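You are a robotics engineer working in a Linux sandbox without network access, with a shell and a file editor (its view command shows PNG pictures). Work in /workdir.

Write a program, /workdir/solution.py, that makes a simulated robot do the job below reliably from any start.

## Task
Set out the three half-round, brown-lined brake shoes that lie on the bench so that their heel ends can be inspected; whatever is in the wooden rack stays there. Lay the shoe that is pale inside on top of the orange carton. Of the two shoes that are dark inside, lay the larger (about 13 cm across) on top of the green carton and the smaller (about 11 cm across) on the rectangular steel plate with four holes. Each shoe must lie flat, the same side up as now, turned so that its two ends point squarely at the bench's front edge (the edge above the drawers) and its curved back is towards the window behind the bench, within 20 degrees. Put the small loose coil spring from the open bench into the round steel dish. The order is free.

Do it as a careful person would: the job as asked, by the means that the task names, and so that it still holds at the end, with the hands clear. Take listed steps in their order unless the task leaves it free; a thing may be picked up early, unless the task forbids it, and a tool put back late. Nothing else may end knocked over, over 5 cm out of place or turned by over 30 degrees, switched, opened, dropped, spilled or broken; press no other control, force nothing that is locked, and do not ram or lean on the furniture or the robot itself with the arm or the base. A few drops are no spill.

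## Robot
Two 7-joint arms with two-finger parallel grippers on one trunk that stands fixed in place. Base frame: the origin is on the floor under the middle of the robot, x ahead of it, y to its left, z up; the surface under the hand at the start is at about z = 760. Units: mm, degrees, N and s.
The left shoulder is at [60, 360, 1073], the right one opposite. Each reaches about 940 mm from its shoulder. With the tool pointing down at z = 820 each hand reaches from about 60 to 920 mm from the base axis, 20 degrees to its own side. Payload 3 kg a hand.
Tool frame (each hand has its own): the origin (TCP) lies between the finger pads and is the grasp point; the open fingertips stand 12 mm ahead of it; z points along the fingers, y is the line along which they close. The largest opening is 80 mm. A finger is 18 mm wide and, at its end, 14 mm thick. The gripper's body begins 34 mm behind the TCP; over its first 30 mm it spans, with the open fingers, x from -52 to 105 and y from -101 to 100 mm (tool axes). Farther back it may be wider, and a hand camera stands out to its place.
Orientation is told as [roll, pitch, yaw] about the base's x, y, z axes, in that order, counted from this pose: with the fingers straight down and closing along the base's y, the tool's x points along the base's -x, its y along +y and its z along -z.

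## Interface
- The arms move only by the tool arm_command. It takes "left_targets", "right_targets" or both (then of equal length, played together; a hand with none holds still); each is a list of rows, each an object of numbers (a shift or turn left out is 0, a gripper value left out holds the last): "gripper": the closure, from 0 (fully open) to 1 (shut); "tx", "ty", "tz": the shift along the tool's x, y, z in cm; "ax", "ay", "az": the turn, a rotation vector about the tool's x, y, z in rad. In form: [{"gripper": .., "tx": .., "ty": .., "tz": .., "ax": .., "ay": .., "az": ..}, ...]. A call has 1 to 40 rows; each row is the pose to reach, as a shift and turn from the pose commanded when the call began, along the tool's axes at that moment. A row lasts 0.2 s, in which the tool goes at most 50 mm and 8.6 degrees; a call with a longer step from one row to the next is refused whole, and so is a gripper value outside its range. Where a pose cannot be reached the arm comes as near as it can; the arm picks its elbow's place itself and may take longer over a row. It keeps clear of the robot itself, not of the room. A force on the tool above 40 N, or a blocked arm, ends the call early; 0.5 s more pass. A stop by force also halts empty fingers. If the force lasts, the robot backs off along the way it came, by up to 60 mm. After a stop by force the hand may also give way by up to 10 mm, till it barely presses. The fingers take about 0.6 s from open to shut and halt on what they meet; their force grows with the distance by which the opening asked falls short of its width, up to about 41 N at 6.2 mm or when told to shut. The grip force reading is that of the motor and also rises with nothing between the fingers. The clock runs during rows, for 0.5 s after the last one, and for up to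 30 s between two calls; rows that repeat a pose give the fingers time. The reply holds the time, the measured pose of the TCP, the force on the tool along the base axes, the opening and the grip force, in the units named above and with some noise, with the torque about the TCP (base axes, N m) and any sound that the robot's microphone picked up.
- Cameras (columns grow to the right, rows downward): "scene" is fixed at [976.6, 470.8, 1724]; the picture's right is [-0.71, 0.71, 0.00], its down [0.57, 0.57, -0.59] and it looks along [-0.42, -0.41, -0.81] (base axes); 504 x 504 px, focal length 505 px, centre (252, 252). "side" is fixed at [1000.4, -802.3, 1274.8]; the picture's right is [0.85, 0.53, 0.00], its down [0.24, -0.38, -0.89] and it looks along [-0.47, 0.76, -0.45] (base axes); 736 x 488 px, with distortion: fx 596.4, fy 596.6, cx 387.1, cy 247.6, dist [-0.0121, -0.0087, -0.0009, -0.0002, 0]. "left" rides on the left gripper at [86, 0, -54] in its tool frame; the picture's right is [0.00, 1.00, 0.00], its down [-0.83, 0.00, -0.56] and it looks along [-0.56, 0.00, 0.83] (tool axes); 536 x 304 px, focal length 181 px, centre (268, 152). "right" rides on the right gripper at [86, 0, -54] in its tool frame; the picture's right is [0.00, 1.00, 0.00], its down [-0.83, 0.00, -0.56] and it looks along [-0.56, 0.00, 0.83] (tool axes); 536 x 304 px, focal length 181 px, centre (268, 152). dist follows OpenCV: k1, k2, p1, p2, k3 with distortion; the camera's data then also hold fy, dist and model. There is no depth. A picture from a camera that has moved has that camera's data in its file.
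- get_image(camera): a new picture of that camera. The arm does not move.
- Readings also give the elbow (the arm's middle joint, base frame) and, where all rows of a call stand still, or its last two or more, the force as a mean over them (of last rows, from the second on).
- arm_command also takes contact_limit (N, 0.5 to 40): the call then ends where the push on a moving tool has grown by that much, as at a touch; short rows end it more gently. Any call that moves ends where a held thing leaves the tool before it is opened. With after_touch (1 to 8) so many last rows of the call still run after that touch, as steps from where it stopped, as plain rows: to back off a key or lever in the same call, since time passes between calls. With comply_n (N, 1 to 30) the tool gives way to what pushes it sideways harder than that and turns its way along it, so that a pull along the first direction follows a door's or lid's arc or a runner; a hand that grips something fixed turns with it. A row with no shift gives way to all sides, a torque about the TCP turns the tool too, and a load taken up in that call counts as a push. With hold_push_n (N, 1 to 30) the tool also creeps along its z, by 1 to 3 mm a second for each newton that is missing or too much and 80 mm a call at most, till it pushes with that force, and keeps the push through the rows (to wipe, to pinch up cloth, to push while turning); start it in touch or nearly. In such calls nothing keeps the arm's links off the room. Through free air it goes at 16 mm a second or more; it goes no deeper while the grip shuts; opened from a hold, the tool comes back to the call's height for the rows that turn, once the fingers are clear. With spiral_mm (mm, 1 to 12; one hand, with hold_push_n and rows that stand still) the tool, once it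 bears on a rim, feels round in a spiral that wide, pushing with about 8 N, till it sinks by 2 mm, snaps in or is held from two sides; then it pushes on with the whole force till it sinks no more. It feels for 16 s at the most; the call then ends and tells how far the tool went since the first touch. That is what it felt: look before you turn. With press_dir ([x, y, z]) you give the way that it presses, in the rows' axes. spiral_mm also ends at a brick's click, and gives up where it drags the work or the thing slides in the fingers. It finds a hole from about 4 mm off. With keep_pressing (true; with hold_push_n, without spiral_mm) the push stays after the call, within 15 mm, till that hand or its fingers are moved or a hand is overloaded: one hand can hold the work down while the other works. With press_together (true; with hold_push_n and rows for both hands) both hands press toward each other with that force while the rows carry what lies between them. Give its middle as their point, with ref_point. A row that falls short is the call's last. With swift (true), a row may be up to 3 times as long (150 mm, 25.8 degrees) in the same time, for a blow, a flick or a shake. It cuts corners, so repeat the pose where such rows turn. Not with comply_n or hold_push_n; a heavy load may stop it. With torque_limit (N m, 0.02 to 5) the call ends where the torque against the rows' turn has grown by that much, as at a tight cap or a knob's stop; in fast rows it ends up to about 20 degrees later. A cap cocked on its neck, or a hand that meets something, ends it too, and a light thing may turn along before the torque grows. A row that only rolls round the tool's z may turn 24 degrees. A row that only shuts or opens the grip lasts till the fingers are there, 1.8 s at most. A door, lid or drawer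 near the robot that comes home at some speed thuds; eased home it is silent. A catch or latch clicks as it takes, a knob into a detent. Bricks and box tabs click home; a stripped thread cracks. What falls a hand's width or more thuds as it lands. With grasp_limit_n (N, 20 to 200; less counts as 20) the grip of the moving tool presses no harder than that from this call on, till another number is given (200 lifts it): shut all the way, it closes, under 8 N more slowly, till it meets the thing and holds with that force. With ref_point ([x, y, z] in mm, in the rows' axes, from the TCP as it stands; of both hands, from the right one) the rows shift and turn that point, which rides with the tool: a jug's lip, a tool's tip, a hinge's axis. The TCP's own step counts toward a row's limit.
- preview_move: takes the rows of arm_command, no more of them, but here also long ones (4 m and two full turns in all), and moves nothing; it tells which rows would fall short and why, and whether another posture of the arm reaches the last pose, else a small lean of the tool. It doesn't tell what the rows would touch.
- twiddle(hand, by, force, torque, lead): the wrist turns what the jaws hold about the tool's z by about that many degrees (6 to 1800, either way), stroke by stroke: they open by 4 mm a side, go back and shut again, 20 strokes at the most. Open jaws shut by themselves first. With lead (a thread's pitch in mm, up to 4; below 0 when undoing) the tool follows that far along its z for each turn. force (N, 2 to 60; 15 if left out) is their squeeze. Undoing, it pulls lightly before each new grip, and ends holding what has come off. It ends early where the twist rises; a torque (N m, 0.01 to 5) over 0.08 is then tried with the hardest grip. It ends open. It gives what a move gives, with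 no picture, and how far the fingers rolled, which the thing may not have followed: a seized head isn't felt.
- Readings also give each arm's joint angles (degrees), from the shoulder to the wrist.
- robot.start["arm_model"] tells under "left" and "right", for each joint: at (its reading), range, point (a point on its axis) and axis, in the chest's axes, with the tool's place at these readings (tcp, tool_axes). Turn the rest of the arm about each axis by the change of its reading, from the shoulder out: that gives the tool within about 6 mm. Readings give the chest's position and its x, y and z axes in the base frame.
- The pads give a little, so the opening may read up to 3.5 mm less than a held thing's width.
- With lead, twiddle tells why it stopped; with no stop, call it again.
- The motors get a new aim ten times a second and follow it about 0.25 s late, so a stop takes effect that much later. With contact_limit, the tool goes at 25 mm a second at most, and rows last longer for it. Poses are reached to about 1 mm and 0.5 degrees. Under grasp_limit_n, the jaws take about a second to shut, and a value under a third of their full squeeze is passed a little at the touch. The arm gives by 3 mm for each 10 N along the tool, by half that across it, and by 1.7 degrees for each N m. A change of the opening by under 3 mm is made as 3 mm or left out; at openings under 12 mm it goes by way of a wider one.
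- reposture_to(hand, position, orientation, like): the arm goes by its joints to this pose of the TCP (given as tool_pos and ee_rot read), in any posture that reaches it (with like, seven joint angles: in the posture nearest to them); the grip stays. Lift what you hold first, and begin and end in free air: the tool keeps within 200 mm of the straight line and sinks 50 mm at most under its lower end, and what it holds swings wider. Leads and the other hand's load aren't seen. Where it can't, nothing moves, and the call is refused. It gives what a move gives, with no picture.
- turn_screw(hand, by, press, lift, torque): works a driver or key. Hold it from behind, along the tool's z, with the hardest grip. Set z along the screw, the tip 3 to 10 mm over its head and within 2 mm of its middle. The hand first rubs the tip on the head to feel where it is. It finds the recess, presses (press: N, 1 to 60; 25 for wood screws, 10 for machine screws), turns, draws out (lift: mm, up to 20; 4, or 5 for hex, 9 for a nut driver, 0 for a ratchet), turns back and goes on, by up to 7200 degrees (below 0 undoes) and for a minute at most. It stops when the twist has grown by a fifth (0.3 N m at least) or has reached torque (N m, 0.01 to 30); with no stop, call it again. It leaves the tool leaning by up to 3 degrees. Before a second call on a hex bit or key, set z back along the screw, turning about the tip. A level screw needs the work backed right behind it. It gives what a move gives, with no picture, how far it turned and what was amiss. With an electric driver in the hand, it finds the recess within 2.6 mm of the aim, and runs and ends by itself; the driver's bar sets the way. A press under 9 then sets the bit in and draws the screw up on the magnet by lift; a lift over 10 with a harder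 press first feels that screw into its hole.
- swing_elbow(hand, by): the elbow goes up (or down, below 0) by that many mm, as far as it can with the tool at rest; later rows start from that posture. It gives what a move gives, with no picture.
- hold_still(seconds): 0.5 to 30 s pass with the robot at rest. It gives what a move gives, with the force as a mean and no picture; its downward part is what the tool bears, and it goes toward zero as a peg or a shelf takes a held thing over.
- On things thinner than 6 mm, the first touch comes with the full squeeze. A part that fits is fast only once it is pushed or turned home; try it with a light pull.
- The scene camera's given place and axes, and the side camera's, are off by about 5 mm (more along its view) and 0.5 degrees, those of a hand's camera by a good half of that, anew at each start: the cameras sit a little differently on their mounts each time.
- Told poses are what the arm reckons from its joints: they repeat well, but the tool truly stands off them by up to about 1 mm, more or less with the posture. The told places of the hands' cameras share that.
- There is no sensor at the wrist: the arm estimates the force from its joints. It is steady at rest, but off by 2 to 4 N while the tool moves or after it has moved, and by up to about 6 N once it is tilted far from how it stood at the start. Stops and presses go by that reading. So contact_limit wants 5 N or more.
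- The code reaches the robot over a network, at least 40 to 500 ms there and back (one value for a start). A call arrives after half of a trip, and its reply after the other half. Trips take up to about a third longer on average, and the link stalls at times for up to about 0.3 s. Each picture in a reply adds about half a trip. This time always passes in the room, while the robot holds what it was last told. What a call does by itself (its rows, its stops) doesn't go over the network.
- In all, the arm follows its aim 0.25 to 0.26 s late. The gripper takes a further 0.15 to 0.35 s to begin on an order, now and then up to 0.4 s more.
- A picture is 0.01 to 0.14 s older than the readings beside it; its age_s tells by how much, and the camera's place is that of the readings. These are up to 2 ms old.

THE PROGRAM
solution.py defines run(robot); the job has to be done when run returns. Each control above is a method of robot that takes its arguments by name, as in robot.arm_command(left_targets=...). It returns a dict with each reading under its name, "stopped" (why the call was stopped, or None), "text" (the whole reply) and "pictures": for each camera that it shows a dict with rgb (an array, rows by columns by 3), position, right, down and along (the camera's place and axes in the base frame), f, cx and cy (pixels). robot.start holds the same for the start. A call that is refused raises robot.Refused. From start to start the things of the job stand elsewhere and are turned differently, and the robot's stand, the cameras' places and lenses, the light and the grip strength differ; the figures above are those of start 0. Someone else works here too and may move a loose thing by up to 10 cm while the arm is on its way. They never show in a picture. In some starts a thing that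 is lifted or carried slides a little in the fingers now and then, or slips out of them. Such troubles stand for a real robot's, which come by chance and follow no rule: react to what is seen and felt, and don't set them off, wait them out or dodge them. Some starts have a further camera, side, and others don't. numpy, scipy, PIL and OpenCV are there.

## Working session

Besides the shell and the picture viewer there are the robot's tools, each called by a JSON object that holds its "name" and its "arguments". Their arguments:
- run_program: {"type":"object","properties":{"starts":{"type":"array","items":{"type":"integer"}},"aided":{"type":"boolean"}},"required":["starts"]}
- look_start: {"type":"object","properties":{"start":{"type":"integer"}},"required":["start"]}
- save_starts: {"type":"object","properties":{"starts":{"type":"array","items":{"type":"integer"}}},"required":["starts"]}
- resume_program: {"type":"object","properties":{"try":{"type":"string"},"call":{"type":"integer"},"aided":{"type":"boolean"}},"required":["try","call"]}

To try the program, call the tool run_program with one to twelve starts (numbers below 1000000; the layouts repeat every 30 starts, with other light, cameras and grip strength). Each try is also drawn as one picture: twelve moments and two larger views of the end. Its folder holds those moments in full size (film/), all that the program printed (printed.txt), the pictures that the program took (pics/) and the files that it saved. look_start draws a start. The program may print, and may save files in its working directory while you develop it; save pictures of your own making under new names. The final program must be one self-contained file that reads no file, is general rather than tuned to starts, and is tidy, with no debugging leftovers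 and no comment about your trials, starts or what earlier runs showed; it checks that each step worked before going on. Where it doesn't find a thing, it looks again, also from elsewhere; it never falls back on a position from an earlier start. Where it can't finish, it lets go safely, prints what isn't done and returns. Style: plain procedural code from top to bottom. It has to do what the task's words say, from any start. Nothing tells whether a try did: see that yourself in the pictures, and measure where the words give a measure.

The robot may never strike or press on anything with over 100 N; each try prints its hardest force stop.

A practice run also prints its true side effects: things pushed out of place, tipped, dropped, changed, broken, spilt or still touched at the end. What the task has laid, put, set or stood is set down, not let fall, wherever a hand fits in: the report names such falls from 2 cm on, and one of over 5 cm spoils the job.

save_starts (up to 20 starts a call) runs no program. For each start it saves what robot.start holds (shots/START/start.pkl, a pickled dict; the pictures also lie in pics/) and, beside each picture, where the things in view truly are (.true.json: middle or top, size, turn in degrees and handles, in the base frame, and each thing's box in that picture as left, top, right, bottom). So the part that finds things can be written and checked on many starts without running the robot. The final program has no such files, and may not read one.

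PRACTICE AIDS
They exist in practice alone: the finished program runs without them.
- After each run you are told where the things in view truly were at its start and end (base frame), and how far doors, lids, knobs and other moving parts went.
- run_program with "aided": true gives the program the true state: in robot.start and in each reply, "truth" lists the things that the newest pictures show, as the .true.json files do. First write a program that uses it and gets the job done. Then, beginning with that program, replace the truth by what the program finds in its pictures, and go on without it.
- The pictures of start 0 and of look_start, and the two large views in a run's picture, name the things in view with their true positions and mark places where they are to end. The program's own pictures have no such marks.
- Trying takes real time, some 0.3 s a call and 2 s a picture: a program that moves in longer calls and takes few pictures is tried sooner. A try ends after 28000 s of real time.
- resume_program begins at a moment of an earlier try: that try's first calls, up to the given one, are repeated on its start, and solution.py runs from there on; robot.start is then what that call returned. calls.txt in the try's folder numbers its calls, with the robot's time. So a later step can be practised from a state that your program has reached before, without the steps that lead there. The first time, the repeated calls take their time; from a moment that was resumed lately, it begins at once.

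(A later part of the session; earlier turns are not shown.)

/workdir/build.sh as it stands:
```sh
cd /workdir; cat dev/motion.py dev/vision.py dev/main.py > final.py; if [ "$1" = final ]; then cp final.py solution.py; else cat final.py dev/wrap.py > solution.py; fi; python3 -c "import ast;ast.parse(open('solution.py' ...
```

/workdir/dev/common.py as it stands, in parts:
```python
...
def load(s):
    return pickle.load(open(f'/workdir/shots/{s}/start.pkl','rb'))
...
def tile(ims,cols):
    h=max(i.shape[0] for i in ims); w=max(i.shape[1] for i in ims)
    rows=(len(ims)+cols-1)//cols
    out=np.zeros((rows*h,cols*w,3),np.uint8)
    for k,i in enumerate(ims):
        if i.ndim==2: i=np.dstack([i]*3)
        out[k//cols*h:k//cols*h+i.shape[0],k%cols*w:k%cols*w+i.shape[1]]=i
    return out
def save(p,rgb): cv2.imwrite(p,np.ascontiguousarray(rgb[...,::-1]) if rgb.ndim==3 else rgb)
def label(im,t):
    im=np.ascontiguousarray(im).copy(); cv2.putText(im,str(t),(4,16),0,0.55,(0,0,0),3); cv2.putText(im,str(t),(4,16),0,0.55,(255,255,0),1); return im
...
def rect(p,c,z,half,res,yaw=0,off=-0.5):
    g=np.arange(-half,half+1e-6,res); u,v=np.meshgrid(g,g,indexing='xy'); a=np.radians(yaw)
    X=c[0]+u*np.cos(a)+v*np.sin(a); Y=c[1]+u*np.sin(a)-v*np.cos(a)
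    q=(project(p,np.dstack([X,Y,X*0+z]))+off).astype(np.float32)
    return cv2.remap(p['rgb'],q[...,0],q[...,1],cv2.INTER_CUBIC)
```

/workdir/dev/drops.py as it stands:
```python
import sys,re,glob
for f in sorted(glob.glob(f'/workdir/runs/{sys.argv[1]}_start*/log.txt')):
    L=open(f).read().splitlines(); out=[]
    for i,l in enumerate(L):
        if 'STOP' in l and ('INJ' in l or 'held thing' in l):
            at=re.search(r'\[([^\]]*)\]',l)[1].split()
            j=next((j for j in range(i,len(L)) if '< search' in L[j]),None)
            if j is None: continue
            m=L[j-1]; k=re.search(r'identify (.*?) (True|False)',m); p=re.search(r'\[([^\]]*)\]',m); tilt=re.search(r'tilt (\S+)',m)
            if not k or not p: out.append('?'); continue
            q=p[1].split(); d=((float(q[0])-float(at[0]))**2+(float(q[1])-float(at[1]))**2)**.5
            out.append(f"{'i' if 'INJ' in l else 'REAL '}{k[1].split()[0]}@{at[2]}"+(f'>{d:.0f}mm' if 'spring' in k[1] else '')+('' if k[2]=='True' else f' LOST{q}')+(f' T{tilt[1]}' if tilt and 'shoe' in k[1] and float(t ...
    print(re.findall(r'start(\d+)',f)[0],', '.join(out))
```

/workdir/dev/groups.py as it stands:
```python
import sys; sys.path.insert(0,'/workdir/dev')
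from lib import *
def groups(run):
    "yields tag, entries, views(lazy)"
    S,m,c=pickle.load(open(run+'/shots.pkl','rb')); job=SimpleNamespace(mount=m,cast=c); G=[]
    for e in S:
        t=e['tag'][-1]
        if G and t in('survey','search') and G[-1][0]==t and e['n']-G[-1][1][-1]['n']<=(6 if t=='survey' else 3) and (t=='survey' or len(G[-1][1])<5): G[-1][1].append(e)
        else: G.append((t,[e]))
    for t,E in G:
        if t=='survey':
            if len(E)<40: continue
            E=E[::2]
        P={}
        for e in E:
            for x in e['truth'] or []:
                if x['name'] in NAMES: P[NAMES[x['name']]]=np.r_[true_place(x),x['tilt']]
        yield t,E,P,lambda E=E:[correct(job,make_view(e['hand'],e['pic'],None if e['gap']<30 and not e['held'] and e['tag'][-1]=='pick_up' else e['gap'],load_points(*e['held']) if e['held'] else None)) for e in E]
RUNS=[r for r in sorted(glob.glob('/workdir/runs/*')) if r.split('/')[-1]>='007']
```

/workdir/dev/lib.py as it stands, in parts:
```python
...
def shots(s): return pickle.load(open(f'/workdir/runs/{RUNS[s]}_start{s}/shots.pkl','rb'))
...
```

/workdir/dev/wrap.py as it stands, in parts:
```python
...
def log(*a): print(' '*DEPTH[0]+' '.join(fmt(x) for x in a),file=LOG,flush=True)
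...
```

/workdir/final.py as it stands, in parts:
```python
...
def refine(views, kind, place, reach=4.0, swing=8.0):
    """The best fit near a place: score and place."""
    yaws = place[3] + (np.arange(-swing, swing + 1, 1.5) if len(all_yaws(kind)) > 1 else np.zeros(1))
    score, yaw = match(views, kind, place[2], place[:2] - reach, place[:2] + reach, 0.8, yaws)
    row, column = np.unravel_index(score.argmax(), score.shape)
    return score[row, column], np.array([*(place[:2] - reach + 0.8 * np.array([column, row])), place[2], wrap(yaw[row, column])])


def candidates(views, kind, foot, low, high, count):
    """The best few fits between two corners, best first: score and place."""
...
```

```bash
cd /workdir && python3 dev/sum.py 010 | cut -c1-200; python3 dev/drops.py 010
```

```text
10 1000.60 98mm/-81d TILT90 64mm/67d 2mm/0d 0mm TILT90 | picks 7 nopick 0 slips 0 search 5 failed 1 surveys 4 repost 3 maxcost 269.36 Not done: the large dark shoe is not laid out on the green carton.
Not done: the pale shoe is not laid out on the orange carton.
12 394.60 2mm/-1d 5mm/-7d 2mm/-1d 38mm | picks 7 nopick 0 slips 0 search 4 failed 0 surveys 1 repost 1 maxcost 80.57 
13 972.90 2mm/3d 130mm/35d TILT90 3mm/-4d 1mm | picks 8 nopick 0 slips 0 search 5 failed 1 surveys 4 repost 3 maxcost 77.4 Not done: the large dark shoe is not laid out on the green carton.
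15 488.20 13mm/-2d 1mm/0d 3mm/-1d 4mm TILT90 | picks 10 nopick 1 slips 1 search 7 failed 0 surveys 1 repost 2 maxcost 5.26 
    recheck orange carton True [527 -458 760 13.0] score (0.41) err [3.2 -11.0 0.0 0.0] tilt 0.00
18 535.00 4mm/-176d TILT180 1mm/1d 2mm/1d 5mm TILT90 | picks 9 nopick 4 slips 0 search 6 failed 0 surveys 1 repost 0 maxcost 8.92 
    recheck pale shoe True [751 -148 760 -119] score (0.53) err [24 56 2.0 -180] tilt 174.00
    recheck pale shoe True [752 -148 760 -116] score (0.53) err [25 56 2.0 -177] tilt 174.00
    recheck pale shoe True [758 -150 760 -116] score (0.46) err [31 54 2.0 -176] tilt 174.00
    recheck pale shoe True [757 -154 760 -118] score (0.80) err [31 55 3.0 180] tilt 173.00
    recheck pale shoe True [756 -154 760 -120] score (0.71) err [29 55 3.0 176] tilt 173.00
    recheck pale shoe True [615 -276 830 3.0] score (0.67) err [-60 -4.3 0.0 179] tilt 180.00
19 530.00 0mm/-1d 1mm/3d 1mm/6d 2mm TILT180 | picks 9 nopick 11 slips 0 search 5 failed 0 surveys 1 repost 0 maxcost 7.31 
10 ifallen@830>30mm, ilarge@906, ipale@886 LOST['593', '-301', '760', '-81', '90'], ismall@817, ifallen@786>23mm
12 ispring@832>21mm z764, ilarge@883, ipale@851, ismall@816
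13 ispring@832>17mm z764, ilarge@904 LOST['812', '-282', '760', '35', '90'], ipale@802, ismall@806, ispring@798>41mm
15 ispring@828>59mm, ispring@831>9mm, REAL fallen@823>19mm, ilarge@814, ipale@803, ismall@820 z768
18 ifallen@824>10mm z764, ifallen@816>16mm z764, ilarge@898, ipale@895 T174.00, ismall@802
19 ispring@796>46mm, ispring@829>148mm, ilarge@915 T5.00, ipale@826, ismall@805
```

```bash
cd /workdir && grep -E "plan|pick_up|STOP|identify large" runs/010_start19/log.txt | grep -v "> pick" | sed -n 7,24p | cut -c1-140; cat > dev/v.py <<'E'
import sys; sys.path.insert(0,'/workdir/dev')
from lib import *
S,m,c=pickle.load(open(f'/workdir/runs/010_start18/shots.pkl','rb'))
ims=[]
for e in S:
    if e['tag'][-1] in('pick_up','inspect') and 'pale shoe' in e['places']:
        t=[t for t in e['truth'] if t['name']=='large aluminium brake shoe']
        if t and np.hypot(*(np.array(t[0]['centre'][:2])-e['tool'][0][:2]))<70 and e['gap']>30:
            p=e['places']['pale shoe']; ims.append(label(rect(e['pic'],t[0]['centre'],t[0]['centre'][2]+6,70,0.4,p[3]-90),f"{e['n']} tilt {t[0]['tilt']}"))
print(len(ims)); save('/tmp/a.png',tile([ims[i] for i in (0,1,2,-4,-3,-1)],3))
E
python3 dev/v.py
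```

```text
   STOP 150 INJECTED 5 10 [797 300 829]
 < plan (1.15 left [0.0 -0.0 23 280 0.0] [820 292 764 20.0] True)
 < pick_up True t 233.90 gap 19.80 (spring [-0.1 -0.3 23 -80 -0.3]) [656 345 783 -80 -0.3] [-38 45 40 113 -46 39 -50]
  release at -0.20 gap 19.80 STOPPED
 < plan (3.77 right [39 29 17.2 126 25] [833 -348 850 -0.1] True)
 < pick_up True t 261.90 gap 23.00 (large dark shoe [37 28 17.2 126 25]) [667 -58 777 68 25] [15.5 61 23 69 -35 78 -22]
   STOP 200 INJECTED 10 15 [852 -297 915]
  identify large dark shoe True [764 -225 760 -70] score (0.56 0.17) err [-0.5 -1.7 2.0 -0.5] tilt 5.00
 < plan (3.31 right [29 -39 15.6 37 -8.0] [835 -348 850 -0.1] True)
 < pick_up False t 290.40 gap 79.70  [778 -257 885 -32 0.0] [-0.9 44 11.7 82 -9.8 55 46]
 < plan (3.31 right [29 -39 15.6 37 -8.0] [835 -348 850 -0.1] True)
 < pick_up False t 292.70 gap 79.70  [773 -260 885 -47 -0.0] [0.9 42 9.0 84 -7.4 54 59]
 < plan (3.31 right [29 -39 15.6 37 -8.0] [835 -348 850 -0.1] True)
 < pick_up False t 296.70 gap 43.50  [735 -265 818 -37 -8.0] [2.3 41 6.9 100 -17.7 35 58]
 < plan (3.31 right [29 -39 15.6 37 -8.0] [835 -348 850 -0.1] True)
 < pick_up False t 299.40 gap 79.70  [768 -261 885 -50 -0.2] [0.8 42 9.0 86 -7.6 53 62]
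 < plan (3.31 right [29 -39 15.6 37 -8.0] [835 -348 850 -0.1] True)
 < pick_up False t 311.50 gap 44.20  [733 -264 821 -39 -8.1] [3.1 40 6.2 101 -17.1 35 60]
10
```

View /tmp/a.png

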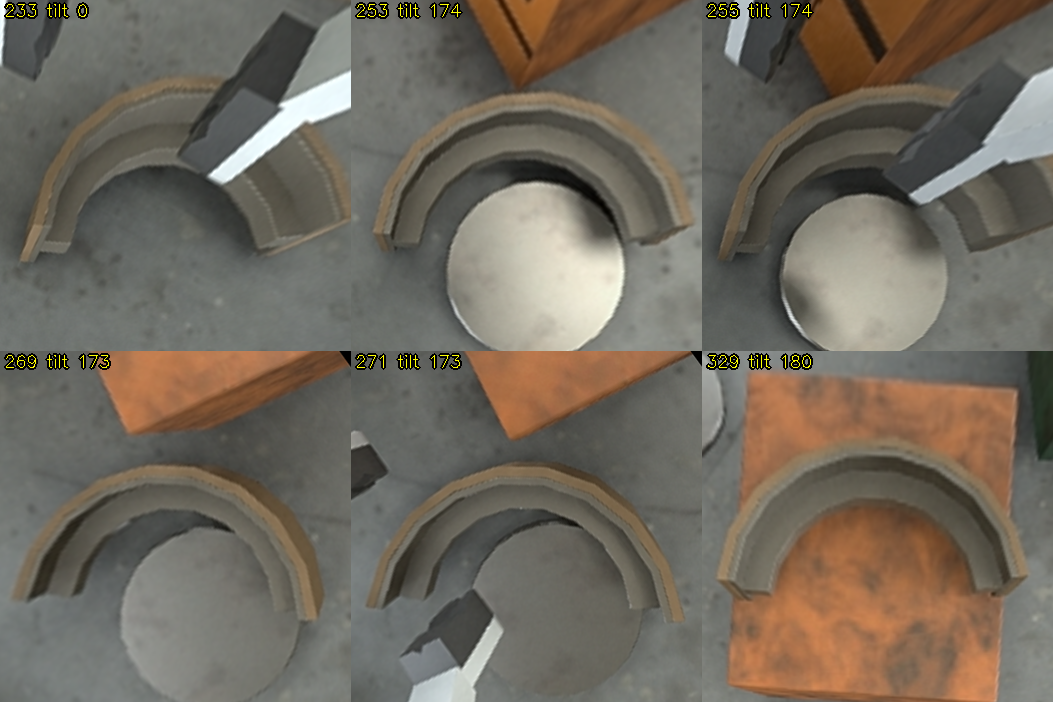

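```bash
cd /workdir && bash build.sh
```

```text
1073 solution.py
```

{"name": "run_program", "arguments": {"starts": [30,31,32,33,34,35,36,37,38,39,40,41], "aided": true}}

```text
start 30: the program ran to its end; ended at 301 s after 200 calls; force stops 0; side effects: none; picture: runs/011_start30/film.png
truly, at the start (base frame, mm): large aluminium brake shoe middle [533.0, 230.0, 772.0], turned 119.0 degrees; brake shoes carton middle [478.0, -219.0, 795.0], turned 117.0 degrees; oily iron brake shoe middle [525.0, -7.0, 772.0], turned -71.0 degrees; piston kit carton middle [652.0, -413.0, 805.0], turned 110.0 degrees; small iron brake shoe middle [536.0, 469.0, 772.0], turned -69.0 degrees; sump plate middle [909.0, 167.0, 764.0], turned -178.0 degrees; clutch spring middle [663.0, 74.0, 777.0], turned 171.0 degrees; steel parts dish middle [720.0, 290.0, 773.0], turned -90.0 degrees; thrust plate middle [700.0, -190.0, 763.0], turned -90.0 degrees; drive sprocket middle [720.0, -70.0, 764.0], turned -90.0 degrees; piston middle [740.0, 30.0, 782.0], turned -90.0 degrees; short black screwdriver middle [819.0, 414.0, 771.0], turned 21.0 degrees
truly, at the end (base frame, mm): large aluminium brake shoe middle [476.0, -219.0, 842.0], turned -90.0 degrees; brake shoes carton middle [478.0, -219.0, 795.0], turned 117.0 degrees; oily iron brake shoe middle [651.0, -412.0, 862.0], turned -91.0 degrees; piston kit carton middle [652.0, -413.0, 805.0], turned 110.0 degrees; small iron brake shoe middle [899.0, 169.0, 780.0], turned -94.0 degrees; sump plate middle [909.0, 167.0, 764.0], turned -178.0 degrees; clutch spring middle [721.0, 290.0, 781.0], turned -131.0 degrees; steel parts dish middle [720.0, 290.0, 773.0], turned -90.0 degrees; alternator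 pulley middle [397.0, 866.0, 878.0], turned to -0.0 degrees (shut 0.0, open 360.0); alternator middle [408.0, 870.0, 812.0], turned -68.0 degrees; dark oily rag middle [736.0, 497.0, 770.0], its own corners [[699.0, 543.0, 769.0], [712.0, 454.0, 760.0], [821.0, 444.0, 760.0], [801.0, 538.0, 760.0]], 56% lying open
truly, parts that move: alternator pulley turns from 0 (shut) to 360 (open) degrees: -0 at the start, -0 to -0 on the way, -0 at the end; degreaser spray bottle trigger turns from 0 (shut) to 20 (open) degrees: -0 at the start, -0 to -0 on the way, -0 at the end; carton flap turns from 0 (shut) to 150 (open) degrees: -0 at the start, -0 to -0 on the way, -0 at the end

start 31: the program ran to its end; ended at 366 s after 222 calls; force stops 0; side effects: none; picture: runs/011_start31/film.png
truly, at the start (base frame, mm): large aluminium brake shoe middle [459.0, 61.0, 772.0], turned 4.0 degrees; brake shoes carton middle [440.0, -382.0, 795.0], turned -11.0 degrees; oily iron brake shoe middle [448.0, -137.0, 772.0], turned -154.0 degrees; piston kit carton middle [609.0, -365.0, 805.0], turned -175.0 degrees; small iron brake shoe middle [465.0, 280.0, 772.0], turned 50.0 degrees; sump plate middle [804.0, 171.0, 764.0], turned 69.0 degrees; clutch spring middle [345.0, 115.0, 777.0], turned -5.0 degrees; steel parts dish middle [629.0, 162.0, 773.0], turned -100.0 degrees; thrust plate middle [600.0, -240.0, 763.0], turned -90.0 degrees; short black screwdriver middle [719.0, 364.0, 771.0], turned 21.0 degrees; drive sprocket middle [620.0, -120.0, 764.0], turned -90.0 degrees; long red screwdriver middle [865.0, 402.0, 770.0], turned 41.0 degrees; dark oily rag middle [636.0, 447.0, 770.0], its own corners [[599.0, 493.0, 769.0], [611.0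, 404.0, 760.0], [721.0, 395.0, 760.0], [701.0, 488.0, 760.0]], 56% lying open; piston middle [640.0, -20.0, 782.0], turned -90.0 degrees; grease tin middle [790.0, -360.0, 780.0], turned -90.0 degrees; carton flap middle [778.0, 512.0, 784.0], turned to -0.0 degrees (shut 0.0, open 150.0)
truly, at the end (base frame, mm): large aluminium brake shoe middle [437.0, -384.0, 842.0], turned -91.0 degrees; brake shoes carton middle [440.0, -382.0, 795.0], turned -12.0 degrees; oily iron brake shoe middle [605.0, -365.0, 862.0], turned -90.0 degrees; piston kit carton middle [609.0, -365.0, 805.0], turned -175.0 degrees; small iron brake shoe middle [802.0, 174.0, 780.0], turned -89.0 degrees; sump plate middle [804.0, 171.0, 764.0], turned 69.0 degrees; clutch spring middle [629.0, 162.0, 781.0], turned 142.0 degrees; steel parts dish middle [629.0, 162.0, 773.0], turned -100.0 degrees; alternator pulley middle [297.0, 816.0, 878.0], turned to -0.0 degrees (shut 0.0, open 360.0); dark oily rag middle [636.0, 447.0, 770.0], its own corners [[599.0, 493.0, 769.0], [611.0, 404.0, 760.0], [721.0, 395.0, 760.0], [701.0, 488.0, 760.0]], 56% lying open; alternator middle [308.0, 820.0, 812.0], turned -68.0 degrees; crumpled oily paper middle [682.0, 639.0, 769.0], its own corners [[659.0, 662.0, 783.0], [659.0, 620.0, 769.0], [702.0, 616.0, 762.0], [702.0, 663.0, 760.0]], 59% lying open; degreaser spray bottle trigger middle [813.0, -634.0, 985.0], turned to -0.0 degrees (shut 0.0, open 20.0); short black screwdriver middle [719.0, 364.0, 771.0], turned 21.0 degrees; motorcycle battery middle [623.0, 799.0, 814.0], turned -29.0 degrees; degreaser spray bottle middle [800.0, -600.0, 895.0], turned 110.0 degrees
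truly, parts that move: carton flap turns from 0 (shut) to 150 (open) degrees: -0 at the start, -0 to -0 on the way, -0 at the end; alternator pulley turns from 0 (shut) to 360 (open) degrees: -0 at the start, -0 to -0 on the way, -0 at the end; degreaser spray bottle trigger turns from 0 (shut) to 20 (open) degrees: -0 at the start, -0 to -0 on the way, -0 at the end; top drawer slides from 0 (shut) to 340 (open) mm: 0 at the start, 0 to 0 on the way, 0 at the end

start 32: the program ran to its end; ended at 382 s after 276 calls; force stops 0; side effects: none; picture: runs/011_start32/film.png
truly, at the start (base frame, mm): large aluminium brake shoe middle [404.0, 97.0, 772.0], turned 151.0 degrees; brake shoes carton middle [385.0, -322.0, 795.0], turned -75.0 degrees; oily iron brake shoe middle [456.0, -125.0, 772.0], turned -103.0 degrees; piston kit carton middle [601.0, -384.0, 805.0], turned 46.0 degrees; small iron brake shoe middle [434.0, 257.0, 772.0], turned 50.0 degrees; sump plate middle [791.0, 148.0, 764.0], turned -10.0 degrees; clutch spring middle [397.0, 3.0, 777.0], turned -76.0 degrees; steel parts dish middle [601.0, 170.0, 773.0], turned 7.0 degrees; short black screwdriver middle [719.0, 364.0, 771.0], turned 21.0 degrees; thrust plate middle [600.0, -240.0, 763.0], turned -90.0 degrees; long red screwdriver middle [865.0, 402.0, 770.0], turned 41.0 degrees; dark oily rag middle [636.0, 447.0, 770.0], its own corners [[599.0, 493.0, 769.0], [611.0, 404.0, 760.0], [721.0, 395.0, 760.0], [701.0, 488.0, 760.0]], 56% lying open; grease tin middle [790.0, -360.0, 780.0], turned -90.0 degrees; drive sprocket middle [620.0, -120.0, 764.0], turned -90.0 degrees; carton flap middle [778.0, 512.0, 784.0], turned to -0.0 degrees (shut 0.0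, open 150.0); degreaser spray bottle trigger middle [813.0, -634.0, 985.0], turned to -0.0 degrees (shut 0.0, open 20.0)
truly, at the end (base frame, mm): large aluminium brake shoe middle [382.0, -325.0, 842.0], turned -90.0 degrees; brake shoes carton middle [385.0, -322.0, 795.0], turned -75.0 degrees; oily iron brake shoe middle [598.0, -383.0, 862.0], turned -86.0 degrees; piston kit carton middle [601.0, -384.0, 805.0], turned 46.0 degrees; small iron brake shoe middle [787.0, 149.0, 780.0], turned -88.0 degrees; sump plate middle [791.0, 148.0, 764.0], turned -10.0 degrees; clutch spring middle [600.0, 170.0, 781.0], turned -22.0 degrees; steel parts dish middle [601.0, 170.0, 773.0], turned 7.0 degrees; alternator pulley middle [297.0, 816.0, 878.0], turned to -0.0 degrees (shut 0.0, open 360.0); dark oily rag middle [636.0, 447.0, 770.0], its own corners [[599.0, 493.0, 769.0], [611.0, 404.0, 760.0], [721.0, 395.0, 760.0], [701.0, 488.0, 760.0]], 56% lying open; alternator middle [308.0, 820.0, 812.0], turned -68.0 degrees; crumpled oily paper middle [682.0, 639.0, 769.0], its own corners [[659.0, 662.0, 783.0], [659.0, 620.0, 769.0], [702.0, 616.0, 762.0], [702.0, 663.0, 760.0]], 59% lying open; degreaser spray bottle trigger middle [813.0, -634.0, 985.0], turned to -0.0 degrees (shut 0.0, open 20.0); short black screwdriver middle [719.0, 364.0, 771.0], turned 21.0 degrees; motorcycle battery middle [623.0, 799.0, 814.0], turned -29.0 degrees; degreaser spray bottle middle [800.0, -600.0, 895.0], turned 110.0 degrees
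truly, parts that move: carton flap turns from 0 (shut) to 150 (open) degrees: -0 at the start, -0 to -0 on the way, -0 at the end; degreaser spray bottle trigger turns from 0 (shut) to 20 (open) degrees: -0 at the start, -0 to -0 on the way, -0 at the end; alternator pulley turns from 0 (shut) to 360 (open) degrees: -0 at the start, -0 to -0 on the way, -0 at the end

start 33: the program ran to its end; ended at 290 s after 200 calls; force stops 0; side effects: none; picture: runs/011_start33/film.png
truly, at the start (base frame, mm): large aluminium brake shoe middle [612.0, 131.0, 772.0], turned 27.0 degrees; brake shoes carton middle [577.0, -432.0, 795.0], turned 96.0 degrees; oily iron brake shoe middle [640.0, -17.0, 772.0], turned 83.0 degrees; piston kit carton middle [682.0, -239.0, 805.0], turned 2.0 degrees; small iron brake shoe middle [644.0, 396.0, 772.0], turned 35.0 degrees; sump plate middle [773.0, 125.0, 764.0], turned -16.0 degrees; clutch spring middle [644.0, 319.0, 777.0], turned -73.0 degrees; steel parts dish middle [820.0, 290.0, 773.0], turned -90.0 degrees; short black screwdriver middle [919.0, 414.0, 771.0], turned 21.0 degrees; dark oily rag middle [836.0, 497.0, 770.0], its own corners [[799.0, 543.0, 769.0], [811.0, 454.0, 760.0], [921.0, 445.0, 760.0], [901.0, 538.0, 760.0]], 56% lying open
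truly, at the end (base frame, mm): large aluminium brake shoe middle [574.0, -433.0, 842.0], turned -90.0 degrees; brake shoes carton middle [577.0, -432.0, 795.0], turned 96.0 degrees; oily iron brake shoe middle [678.0, -242.0, 862.0], turned -90.0 degrees; piston kit carton middle [682.0, -239.0, 805.0], turned 1.0 degrees; small iron brake shoe middle [771.0, 124.0, 780.0], turned -90.0 degrees; sump plate middle [773.0, 125.0, 764.0], turned -16.0 degrees; clutch spring middle [819.0, 291.0, 781.0], turned -71.0 degrees; steel parts dish middle [820.0, 290.0, 773.0], turned -90.0 degrees; alternator pulley middle [497.0, 866.0, 878.0], turned to -0.0 degrees (shut 0.0, open 360.0); alternator middle [508.0, 870.0, 812.0], turned -68.0 degrees
truly, parts that move: alternator pulley turns from 0 (shut) to 360 (open) degrees: -0 at the start, -0 to -0 on the way, -0 at the end; degreaser spray bottle trigger turns from 0 (shut) to 20 (open) degrees: -0 at the start, -0 to -0 on the way, -0 at the end; carton flap turns from 0 (shut) to 150 (open) degrees: -0 at the start, -0 to -0 on the way, -0 at the end; top drawer slides from 0 (shut) to 340 (open) mm: 0 at the start, 0 to 0 on the way, 0 at the end

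start 34: the program ran to its end; ended at 478 s after 284 calls; force stops 0; side effects: none; picture: runs/011_start34/film.png
truly, at the start (base frame, mm): large aluminium brake shoe middle [590.0, 234.0, 772.0], turned -25.0 degrees; brake shoes carton middle [563.0, -442.0, 795.0], turned -55.0 degrees; oily iron brake shoe middle [585.0, -53.0, 772.0], turned 86.0 degrees; piston kit carton middle [769.0, -469.0, 805.0], turned 99.0 degrees; small iron brake shoe middle [572.0, 383.0, 772.0], turned -68.0 degrees; sump plate middle [754.0, 158.0, 764.0], turned -23.0 degrees; clutch spring middle [473.0, 262.0, 777.0], turned 164.0 degrees; steel parts dish middle [770.0, 290.0, 773.0], turned -90.0 degrees; piston middle [790.0, 30.0, 782.0], turned -90.0 degrees; thrust plate middle [750.0, -190.0, 763.0], turned -90.0 degrees; drive sprocket middle [770.0, -70.0, 764.0], turned -90.0 degrees; short black screwdriver middle [869.0, 414.0, 771.0], turned 21.0 degrees
truly, at the end (base frame, mm): large aluminium brake shoe middle [563.0, -443.0, 842.0], turned -91.0 degrees; brake shoes carton middle [563.0, -442.0, 795.0], turned -55.0 degrees; oily iron brake shoe middle [769.0, -470.0, 862.0], turned -90.0 degrees; piston kit carton middle [769.0, -469.0, 805.0], turned 99.0 degrees; small iron brake shoe middle [752.0, 159.0, 780.0], turned -87.0 degrees; sump plate middle [754.0, 158.0, 764.0], turned -23.0 degrees; clutch spring middle [770.0, 290.0, 781.0], turned -135.0 degrees; steel parts dish middle [770.0, 290.0, 773.0], turned -90.0 degrees; alternator pulley middle [447.0, 866.0, 878.0], turned to -0.0 degrees (shut 0.0, open 360.0); alternator middle [458.0, 870.0, 812.0], turned -68.0 degrees
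truly, parts that move: alternator pulley turns from 0 (shut) to 360 (open) degrees: -0 at the start, -0 to -0 on the way, -0 at the end; degreaser spray bottle trigger turns from 0 (shut) to 20 (open) degrees: -0 at the start, -0 to -0 on the way, -0 at the end; carton flap turns from 0 (shut) to 150 (open) degrees: -0 at the start, -0 to -0 on the way, -0 at the end; right cupboard door turns from 0 (shut) to 100 (open) degrees: 0 at the start, 0 to 0 on the way, 0 at the end

start 35: the program ran to its end; ended at 295 s after 200 calls; force stops 0; side effects: none; picture: runs/011_start35/film.png
truly, at the start (base frame, mm): large aluminium brake shoe middle [570.0, 250.0, 772.0], turned 1.0 degrees; brake shoes carton middle [513.0, -485.0, 795.0], turned 166.0 degrees; oily iron brake shoe middle [574.0, -73.0, 772.0], turned 69.0 degrees; piston kit carton middle [775.0, -531.0, 805.0], turned 177.0 degrees; small iron brake shoe middle [604.0, 374.0, 772.0], turned 151.0 degrees; sump plate middle [924.0, 257.0, 764.0], turned 176.0 degrees; clutch spring middle [697.0, 17.0, 777.0], turned -16.0 degrees; steel parts dish middle [731.0, 163.0, 773.0], turned 51.0 degrees; thrust plate middle [750.0, -190.0, 763.0], turned -90.0 degrees; drive sprocket middle [770.0, -70.0, 764.0], turned -90.0 degrees; piston middle [790.0, 30.0, 782.0], turned -90.0 degrees
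truly, at the end (base frame, mm): large aluminium brake shoe middle [511.0, -485.0, 842.0], turned -88.0 degrees; brake shoes carton middle [513.0, -485.0, 795.0], turned 166.0 degrees; oily iron brake shoe middle [773.0, -534.0, 862.0], turned -90.0 degrees; piston kit carton middle [775.0, -531.0, 805.0], turned 177.0 degrees; small iron brake shoe middle [922.0, 255.0, 780.0], turned -96.0 degrees; sump plate middle [924.0, 257.0, 764.0], turned 176.0 degrees; clutch spring middle [732.0, 164.0, 781.0], turned 102.0 degrees; steel parts dish middle [731.0, 163.0, 773.0], turned 51.0 degrees; alternator middle [458.0, 870.0, 812.0], turned -68.0 degrees
truly, parts that move: degreaser spray bottle trigger turns from 0 (shut) to 20 (open) degrees: -0 at the start, -0 to -0 on the way, -0 at the end; carton flap turns from 0 (shut) to 150 (open) degrees: -0 at the start, -0 to -0 on the way, -0 at the end

start 36: the program ran to its end; ended at 390 s after 257 calls; force stops 0; side effects: none; picture: runs/011_start36/film.png
truly, at the start (base frame, mm): large aluminium brake shoe middle [458.0, 177.0, 772.0], turned 103.0 degrees; brake shoes carton middle [634.0, -334.0, 795.0], turned 95.0 degrees; oily iron brake shoe middle [475.0, 31.0, 772.0], turned -1.0 degrees; piston kit carton middle [572.0, -529.0, 805.0], turned -56.0 degrees; small iron brake shoe middle [490.0, 343.0, 772.0], turned 85.0 degrees; sump plate middle [705.0, 134.0, 764.0], turned -173.0 degrees; clutch spring middle [504.0, 443.0, 777.0], turned 124.0 degrees; steel parts dish middle [889.0, 216.0, 773.0], turned -3.0 degrees; thrust plate middle [650.0, -190.0, 763.0], turned -90.0 degrees; short black screwdriver middle [769.0, 414.0, 771.0], turned 21.0 degrees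; drive sprocket middle [670.0, -70.0, 764.0], turned -90.0 degrees; grease tin middle [840.0, -310.0, 780.0], turned -90.0 degrees; dark oily rag middle [686.0, 497.0, 770.0], its own corners [[649.0, 543.0, 769.0], [661.0, 454.0, 760.0], [771.0, 445.0, 760.0], [751.0, 538.0, 760.0]], 56% lying open; piston middle [690.0, 30.0, 782.0], turned -90.0 degrees; degreaser spray bottle trigger middle [863.0, -584.0, 985.0], turned to -0.0 degrees (shut 0.0, open 20.0); long red screwdriver middle [915.0, 452.0, 770.0], turned 41.0 degrees
truly, at the end (base frame, mm): large aluminium brake shoe middle [631.0, -334.0, 842.0], turned -91.0 degrees; brake shoes carton middle [634.0, -334.0, 795.0], turned 95.0 degrees; oily iron brake shoe middle [568.0, -531.0, 862.0], turned -90.0 degrees; piston kit carton middle [572.0, -529.0, 805.0], turned -56.0 degrees; small iron brake shoe middle [702.0, 130.0, 780.0], turned -91.0 degrees; sump plate middle [705.0, 134.0, 764.0], turned -173.0 degrees; clutch spring middle [889.0, 213.0, 781.0], turned 6.0 degrees; steel parts dish middle [889.0, 216.0, 773.0], turned -3.0 degrees; dark oily rag middle [686.0, 497.0, 770.0], its own corners [[649.0, 543.0, 769.0], [661.0, 454.0, 760.0], [771.0, 445.0, 760.0], [751.0, 538.0, 760.0]], 56% lying open; alternator pulley middle [347.0, 866.0, 878.0], turned to -0.0 degrees (shut 0.0, open 360.0); alternator middle [358.0, 870.0, 812.0], turned -68.0 degrees; short black screwdriver middle [769.0, 414.0, 771.0], turned 21.0 degrees
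truly, parts that move: degreaser spray bottle trigger turns from 0 (shut) to 20 (open) degrees: -0 at the start, -0 to -0 on the way, -0 at the end; alternator pulley turns from 0 (shut) to 360 (open) degrees: -0 at the start, -0 to -0 on the way, -0 at the end; carton flap turns from 0 (shut) to 150 (open) degrees: -0 at the start, -0 to -0 on the way, -0 at the end

start 37: the program ran to its end; ended at 364 s after 218 calls; force stops 0; side effects: none; picture: runs/011_start37/film.png
truly, at the start (base frame, mm): large aluminium brake shoe middle [626.0, 209.0, 772.0], turned -141.0 degrees; brake shoes carton middle [533.0, -376.0, 795.0], turned 148.0 degrees; oily iron brake shoe middle [608.0, 66.0, 772.0], turned -50.0 degrees; piston kit carton middle [818.0, -320.0, 805.0], turned 95.0 degrees; small iron brake shoe middle [591.0, 434.0, 772.0], turned 110.0 degrees; sump plate middle [814.0, 184.0, 764.0], turned 31.0 degrees; clutch spring middle [471.0, 375.0, 777.0], turned -9.0 degrees; steel parts dish middle [779.0, 335.0, 773.0], turned 85.0 degrees; thrust plate middle [750.0, -140.0, 763.0], turned -90.0 degrees; drive sprocket middle [770.0, -20.0, 764.0], turned -90.0 degrees; piston middle [790.0, 80.0, 782.0], turned -90.0 degrees; short black screwdriver middle [869.0, 464.0, 771.0], turned 21.0 degrees; dark oily rag middle [786.0, 547.0, 770.0], its own corners [[749.0, 593.0, 769.0], [761.0, 504.0, 760.0], [871.0, 495.0, 760.0], [851.0, 588.0, 760.0]], 56% lying open; grease tin middle [940.0, -260.0, 780.0], turned -90.0 degrees
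truly, at the end (base frame, mm): large aluminium brake shoe middle [531.0, -375.0, 842.0], turned -89.0 degrees; brake shoes carton middle [533.0, -376.0, 795.0], turned 148.0 degrees; oily iron brake shoe middle [815.0, -319.0, 862.0], turned -87.0 degrees; piston kit carton middle [818.0, -320.0, 805.0], turned 95.0 degrees; small iron brake shoe middle [809.0, 186.0, 780.0], turned -90.0 degrees; sump plate middle [814.0, 184.0, 764.0], turned 31.0 degrees; clutch spring middle [777.0, 334.0, 781.0], turned -10.0 degrees; steel parts dish middle [779.0, 335.0, 773.0], turned 85.0 degrees; alternator pulley middle [447.0, 916.0, 878.0], turned to -0.0 degrees (shut 0.0, open 360.0)
truly, parts that move: alternator pulley turns from 0 (shut) to 360 (open) degrees: -0 at the start, -0 to -0 on the way, -0 at the end; degreaser spray bottle trigger turns from 0 (shut) to 20 (open) degrees: -0 at the start, -0 to -0 on the way, -0 at the end; carton flap turns from 0 (shut) to 150 (open) degrees: -0 at the start, -0 to -0 on the way, -0 at the end

start 38: the program ran to its end; ended at 297 s after 201 calls; force stops 0; side effects: none; picture: runs/011_start38/film.png
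truly, at the start (base frame, mm): large aluminium brake shoe middle [611.0, 215.0, 772.0], turned 17.0 degrees; brake shoes carton middle [640.0, -217.0, 795.0], turned 84.0 degrees; oily iron brake shoe middle [598.0, -40.0, 772.0], turned 173.0 degrees; piston kit carton middle [780.0, -522.0, 805.0], turned -138.0 degrees; small iron brake shoe middle [559.0, 328.0, 772.0], turned -43.0 degrees; sump plate middle [862.0, 170.0, 764.0], turned 1.0 degrees; clutch spring middle [704.0, -3.0, 777.0], turned 10.0 degrees; steel parts dish middle [770.0, 290.0, 773.0], turned -90.0 degrees; thrust plate middle [750.0, -190.0, 763.0], turned -90.0 degrees; drive sprocket middle [770.0, -70.0, 764.0], turned -90.0 degrees; piston middle [790.0, 30.0, 782.0], turned -90.0 degrees; short black screwdriver middle [869.0, 414.0, 771.0], turned 21.0 degrees
truly, at the end (base frame, mm): large aluminium brake shoe middle [636.0, -215.0, 842.0], turned -90.0 degrees; brake shoes carton middle [640.0, -217.0, 795.0], turned 84.0 degrees; oily iron brake shoe middle [778.0, -519.0, 862.0], turned -90.0 degrees; piston kit carton middle [780.0, -522.0, 805.0], turned -138.0 degrees; small iron brake shoe middle [859.0, 171.0, 780.0], turned -89.0 degrees; sump plate middle [862.0, 170.0, 764.0], turned 1.0 degrees; clutch spring middle [772.0, 292.0, 781.0], turned 12.0 degrees; steel parts dish middle [770.0, 290.0, 773.0], turned -90.0 degrees; alternator pulley middle [447.0, 866.0, 878.0], turned to -0.0 degrees (shut 0.0, open 360.0); alternator middle [458.0, 870.0, 812.0], turned -68.0 degrees
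truly, parts that move: alternator pulley turns from 0 (shut) to 360 (open) degrees: -0 at the start, -0 to -0 on the way, -0 at the end; degreaser spray bottle trigger turns from 0 (shut) to 20 (open) degrees: -0 at the start, -0 to -0 on the way, -0 at the end; carton flap turns from 0 (shut) to 150 (open) degrees: -0 at the start, -0 to -0 on the way, -0 at the end; top drawer slides from 0 (shut) to 340 (open) mm: 0 at the start, 0 to 0 on the way, 0 at the end; right cupboard door turns from 0 (shut) to 100 (open) degrees: 0 at the start, 0 to 0 on the way, 0 at the end

start 39: the program ran to its end; ended at 352 s after 241 calls; force stops 0; side effects: none; picture: runs/011_start39/film.png
truly, at the start (base frame, mm): large aluminium brake shoe middle [609.0, 182.0, 772.0], turned -11.0 degrees; brake shoes carton middle [589.0, -368.0, 795.0], turned -70.0 degrees; oily iron brake shoe middle [607.0, -96.0, 772.0], turned 59.0 degrees; piston kit carton middle [819.0, -402.0, 805.0], turned 61.0 degrees; small iron brake shoe middle [580.0, 416.0, 772.0], turned 98.0 degrees; sump plate middle [568.0, 78.0, 764.0], turned -176.0 degrees; clutch spring middle [857.0, 198.0, 777.0], turned -95.0 degrees; steel parts dish middle [764.0, 96.0, 773.0], turned -10.0 degrees; short black screwdriver middle [869.0, 364.0, 771.0], turned 21.0 degrees; thrust plate middle [750.0, -240.0, 763.0], turned -90.0 degrees; piston middle [790.0, -20.0, 782.0], turned -90.0 degrees; dark oily rag middle [786.0, 447.0, 770.0], its own corners [[749.0, 493.0, 769.0], [761.0, 404.0, 760.0], [871.0, 394.0, 760.0], [851.0, 488.0, 760.0]], 56% lying open; drive sprocket middle [770.0, -120.0, 764.0], turned -90.0 degrees
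truly, at the end (base frame, mm): large aluminium brake shoe middle [586.0, -368.0, 842.0], turned -90.0 degrees; brake shoes carton middle [589.0, -368.0, 795.0], turned -70.0 degrees; oily iron brake shoe middle [817.0, -403.0, 862.0], turned -89.0 degrees; piston kit carton middle [819.0, -402.0, 805.0], turned 61.0 degrees; small iron brake shoe middle [565.0, 76.0, 780.0], turned -94.0 degrees; sump plate middle [568.0, 78.0, 764.0], turned -176.0 degrees; clutch spring middle [764.0, 95.0, 781.0], turned -96.0 degrees; steel parts dish middle [764.0, 96.0, 773.0], turned -10.0 degrees; alternator pulley middle [447.0, 816.0, 878.0], turned to -0.0 degrees (shut 0.0, open 360.0); alternator middle [458.0, 820.0, 812.0], turned -68.0 degrees
truly, parts that move: alternator pulley turns from 0 (shut) to 360 (open) degrees: -0 at the start, -0 to -0 on the way, -0 at the end; degreaser spray bottle trigger turns from 0 (shut) to 20 (open) degrees: -0 at the start, -0 to -0 on the way, -0 at the end; carton flap turns from 0 (shut) to 150 (open) degrees: -0 at the start, -0 to -0 on the way, -0 at the end

start 40: the program ran to its end; ended at 302 s after 199 calls; force stops 0; side effects: none; picture: runs/011_start40/film.png
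truly, at the start (base frame, mm): large aluminium brake shoe middle [637.0, 231.0, 772.0], turned 89.0 degrees; brake shoes carton middle [605.0, -429.0, 795.0], turned 93.0 degrees; oily iron brake shoe middle [657.0, -19.0, 772.0], turned 172.0 degrees; piston kit carton middle [816.0, -543.0, 805.0], turned 112.0 degrees; small iron brake shoe middle [623.0, 364.0, 772.0], turned 118.0 degrees; sump plate middle [809.0, 147.0, 764.0], turned 3.0 degrees; clutch spring middle [787.0, 46.0, 777.0], turned 94.0 degrees; steel parts dish middle [820.0, 290.0, 773.0], turned -90.0 degrees; thrust plate middle [800.0, -190.0, 763.0], turned -90.0 degrees; short black screwdriver middle [919.0, 414.0, 771.0], turned 21.0 degrees; dark oily rag middle [836.0, 497.0, 770.0], its own corners [[799.0, 543.0, 769.0], [811.0, 454.0, 760.0], [921.0, 445.0, 760.0], [901.0, 538.0, 760.0]], 56% lying open; piston middle [840.0, 30.0, 782.0], turned -90.0 degrees; drive sprocket middle [820.0, -70.0, 764.0], turned -90.0 degrees
truly, at the end (base frame, mm): large aluminium brake shoe middle [603.0, -428.0, 842.0], turned -90.0 degrees; brake shoes carton middle [605.0, -429.0, 795.0], turned 93.0 degrees; oily iron brake shoe middle [813.0, -544.0, 862.0], turned -90.0 degrees; piston kit carton middle [816.0, -543.0, 805.0], turned 112.0 degrees; small iron brake shoe middle [805.0, 149.0, 780.0], turned -90.0 degrees; sump plate middle [809.0, 147.0, 764.0], turned 3.0 degrees; clutch spring middle [821.0, 292.0, 781.0], turned 113.0 degrees; steel parts dish middle [820.0, 290.0, 773.0], turned -90.0 degrees; alternator pulley middle [497.0, 866.0, 878.0], turned to -0.0 degrees (shut 0.0, open 360.0); alternator middle [508.0, 870.0, 812.0], turned -68.0 degrees
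truly, parts that move: alternator pulley turns from 0 (shut) to 360 (open) degrees: -0 at the start, -0 to -0 on the way, -0 at the end; degreaser spray bottle trigger turns from 0 (shut) to 20 (open) degrees: -0 at the start, -0 to -0 on the way, -0 at the end; carton flap turns from 0 (shut) to 150 (open) degrees: -0 at the start, -0 to -0 on the way, -0 at the end

start 41: the program ran to its end; ended at 344 s after 227 calls; force stops 0; side effects: none; picture: runs/011_start41/film.png
truly, at the start (base frame, mm): large aluminium brake shoe middle [553.0, 146.0, 772.0], turned 60.0 degrees; brake shoes carton middle [550.0, -212.0, 795.0], turned 171.0 degrees; oily iron brake shoe middle [581.0, -63.0, 772.0], turned -35.0 degrees; piston kit carton middle [600.0, -438.0, 805.0], turned 79.0 degrees; small iron brake shoe middle [600.0, 454.0, 772.0], turned -35.0 degrees; sump plate middle [671.0, 138.0, 764.0], turned 85.0 degrees; clutch spring middle [565.0, 266.0, 777.0], turned -22.0 degrees; steel parts dish middle [770.0, 290.0, 773.0], turned -90.0 degrees; thrust plate middle [750.0, -190.0, 763.0], turned -90.0 degrees; drive sprocket middle [770.0, -70.0, 764.0], turned -90.0 degrees; piston middle [790.0, 30.0, 782.0], turned -90.0 degrees
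truly, at the end (base frame, mm): large aluminium brake shoe middle [548.0, -212.0, 842.0], turned -90.0 degrees; brake shoes carton middle [550.0, -212.0, 795.0], turned 171.0 degrees; oily iron brake shoe middle [599.0, -436.0, 862.0], turned -89.0 degrees; piston kit carton middle [600.0, -438.0, 805.0], turned 79.0 degrees; small iron brake shoe middle [668.0, 137.0, 780.0], turned -93.0 degrees; sump plate middle [671.0, 138.0, 764.0], turned 85.0 degrees; clutch spring middle [770.0, 291.0, 781.0], turned -13.0 degrees; steel parts dish middle [770.0, 290.0, 773.0], turned -90.0 degrees
truly, parts that move: degreaser spray bottle trigger turns from 0 (shut) to 20 (open) degrees: -0 at the start, -0 to -0 on the way, -0 at the end; carton flap turns from 0 (shut) to 150 (open) degrees: -0 at the start, -0 to -0 on the way, -0 at the end
```

```bash
cd /workdir && python3 dev/sum.py 011 | cut -c1-200; python3 dev/drops.py 011
```

```text
30 300.80 0mm/0d 2mm/-1d 8mm/-4d 1mm | picks 4 nopick 0 slips 0 search 0 failed 0 surveys 1 repost 1 maxcost 14.24 
31 365.60 2mm/-1d 2mm/0d 3mm/1d 0mm | picks 5 nopick 0 slips 1 search 1 failed 0 surveys 1 repost 0 maxcost 1.42 
32 382.30 3mm/0d 2mm/4d 2mm/2d 1mm | picks 7 nopick 1 slips 3 search 4 failed 0 surveys 1 repost 0 maxcost 2.68 
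33 289.80 1mm/0d 4mm/0d 1mm/0d 1mm | picks 4 nopick 0 slips 0 search 0 failed 0 surveys 1 repost 1 maxcost 1.18 
34 477.90 2mm/-1d 2mm/0d 1mm/3d 0mm | picks 8 nopick 0 slips 4 search 4 failed 0 surveys 1 repost 0 maxcost 2.03 
35 294.60 0mm/2d 3mm/0d 2mm/-6d 1mm | picks 4 nopick 0 slips 0 search 0 failed 0 surveys 1 repost 0 maxcost 8.6 
36 390.20 1mm/-1d 3mm/0d 5mm/-1d 3mm | picks 6 nopick 1 slips 2 search 3 failed 0 surveys 1 repost 2 maxcost 3.35 
37 363.50 1mm/1d 1mm/3d 3mm/0d 2mm | picks 5 nopick 0 slips 0 search 0 failed 0 surveys 1 repost 0 maxcost 6.55 
38 296.70 3mm/0d 3mm/0d 2mm/1d 3mm | picks 4 nopick 0 slips 0 search 0 failed 0 surveys 1 repost 1 maxcost 5.6 
39 351.90 1mm/0d 1mm/1d 2mm/-4d 1mm | picks 6 nopick 0 slips 2 search 2 failed 0 surveys 1 repost 1 maxcost 3.24 
40 302.30 1mm/0d 1mm/0d 3mm/0d 2mm | picks 4 nopick 0 slips 0 search 0 failed 0 surveys 1 repost 0 maxcost 2.83 
41 343.80 0mm/0d 2mm/1d 2mm/-3d 1mm | picks 4 nopick 1 slips 0 search 2 failed 0 surveys 1 repost 0 maxcost 2.35 
30 
31 REAL pale@814
32 REAL spring@797>66mm, REAL pale@804, REAL small@822
33 
34 REAL pale@805, REAL pale@802, REAL pale@804, REAL pale@803
35 
36 REAL large@805, REAL pale@816
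37 
38 
39 REAL large@802, REAL large@803
40 
41 
```

```bash
cd /workdir && cat > dev/slips.py <<'E'
import sys,re,glob,numpy as np
out=[]
for f in sorted(glob.glob('/workdir/runs/*/log.txt')):
    if f.split('/')[-2]<sys.argv[1]: continue
    for l in open(f):
        if '< pick_up True' in l: t=float(l.split()[4]); p=np.array(re.findall(r'\[([^\]]*)\]',l)[1].split(),float); k=l.split('(')[1].split()[0]; h=re.findall(r'\[([^\]]*)\]',l)[0].split()
        if 'held thing left' in l:
            q=np.array(re.findall(r'\[([^\]]*)\]',l)[0].split(),float); out.append(f"{k} {float(l.split()[3])-t:.1f}s {np.hypot(*(q-p[:3])[:2]):.0f}mm up{q[2]-p[2]:.0f} y{float(h[1]):.0f}")
print('; '.join(out))
E
python3 dev/slips.py 007; grep -E "search|False" runs/011_start41/log.txt runs/011_start36/log.txt | grep -vE "> search|< search" | cut -c15-150; grep -E "release" runs/011*/log.txt | awk '{print $4}' | sort -n | tr '\n' ' '
```

```text
large 3.2s 129mm up68 y-1; large 2.4s 1mm up23 y-14; spring 3.4s 213mm up52 y0; small 3.3s 18mm up28 y-1; large 1.8s 0mm up25 y16; large 2.8s 25mm up27 y16; large 1.7s 0mm up24 y13; pale 3.4s 125mm up29 y-0; small 1.7s 1mm up25 y3; spring 2.7s 30mm up40 y0; pale 4.5s 208mm up39 y15; spring 2.3s 126mm up14 y1; pale 3.8s 151mm up28 y-1; small 2.9s 9mm up46 y-23; pale 4.6s 161mm up29 y30; pale 4.3s 110mm up28 y-17; pale 4.2s 112mm up29 y-17; pale 4.8s 226mm up28 y-1; large 2.3s 0mm up30 y0; pale 6.7s 409mm up42 y-1; large 2.4s 1mm up27 y2; large 2.2s 0mm up29 y-0
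41/log.txt:  recheck spring False [618 221 760 0.0] score (0.42 0.12 0.11 0.11) err [0.6 -0.2 0.0 0.0] tilt 0.00
41/log.txt: < pick_up False t 167.20 gap 80.00  [540 355 910 40 25] [-66 28 63 126 -9.9 62 46]
41/log.txt:  recheck green carton False [600 -438 760 80] score (0.71) err [0.4 -0.4 0.0 0.0] tilt 0.00
36/log.txt:  recheck spring False [467 399 760 0.0] score (0.49 0.08) err [1.0 -0.2 0.0 0.0] tilt 0.00
36/log.txt: < pick_up False t 160.70 gap 80.00  [452 545 908 80 25] [-107 17.7 75 139 2.3 53 48]
-1.00 -0.90 -0.80 -0.80 -0.80 -0.70 -0.60 -0.60 -0.50 -0.40 -0.40 -0.40 -0.40 -0.30 -0.30 -0.30 -0.30 -0.20 -0.20 -0.20 -0.20 -0.20 -0.20 -0.20 -0.10 -0.10 -0.10 0.00 0.00 0.00 0.00 0.00 0.00 0.00 0.00 0.00 0.00 0.00 0.00 0.10 0.10 0.10 0.10 0.20 0.20 0.30 0.50 0.80 1.80 
```

```bash
cd /workdir && grep -h "recheck.*\(carton\|plate\|dish\) True" runs/01[01]*/log.txt | awk '{k=$2; for(i=1;i<=NF;i++) if($i=="score") s=$(i+1); gsub(/[()]/,"",s); print k,s}' | sort -k1,1 -k2,2n | awk '{if(c[$1]++<7) a[$1]=a[$1]" "$2} END{for(k in a) print k,c[k],a[k]}'; grep -h "recheck.*\(shoe\|spring\) True" runs/01[01]*/log.txt | awk '{k=$2; for(i=1;i<=NF;i++) if($i=="score") s=$(i+1); gsub(/[()]/,"",s); print k,s}' | sort -k1,1 -k2,2n | awk '{if(c[$1]++<7) a[$1]=a[$1]" "$2} END{for(k in a) print k,c[k],a[k]}'; cat > dev/v.py <<'E'
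from groups import *
ims=[]
for t,E,P,V in groups('/workdir/runs/011_start41'):
    if t=='carry' and E[0]['held'][0]=='large dark shoe':
        v=V(); print(E[0]['n'],candidates(v,'green carton',760,P['green carton'][:2]-20,P['green carton'][:2]+20,1),refine(v,'green carton',P['green carton'][:4]))
        ims.append(np.uint8(E[0]['pic']['rgb']*(0.5+0.5*v[0].clear[...,None])))
save('/tmp/a.png',tile(ims,2))
E
cd dev; python3 v.py
```

```text
orange 17  0.41 0.48 0.49 0.49 0.50 0.51 0.51
dish 56  0.35 0.35 0.38 0.39 0.39 0.41 0.43
plate 60  0.39 0.40 0.43 0.47 0.49 0.49 0.51
green 16  0.35 0.39 0.39 0.39 0.41 0.42 0.44
fallen 17  0.21 0.31 0.34 0.37 0.38 0.38 0.39
small 91  0.56 0.56 0.56 0.56 0.56 0.56 0.57
large 85  0.44 0.44 0.45 0.47 0.47 0.48 0.48
spring 87  0.25 0.28 0.28 0.29 0.30 0.31 0.32
pale 105  0.46 0.53 0.53 0.54 0.57 0.59 0.61
161 [(np.float64(0.3365962505340576), array([ 600. , -438. ,  760. ,   79.5]))] (np.float64(0.34010618925094604), array([ 599.2, -438. ,  760. ,   80. ]))
173 [(np.float64(0.35643890500068665), array([ 600. , -438. ,  760. ,   79.5]))] (np.float64(0.34793901443481445), array([ 600., -438.,  760.,   80.]))
```

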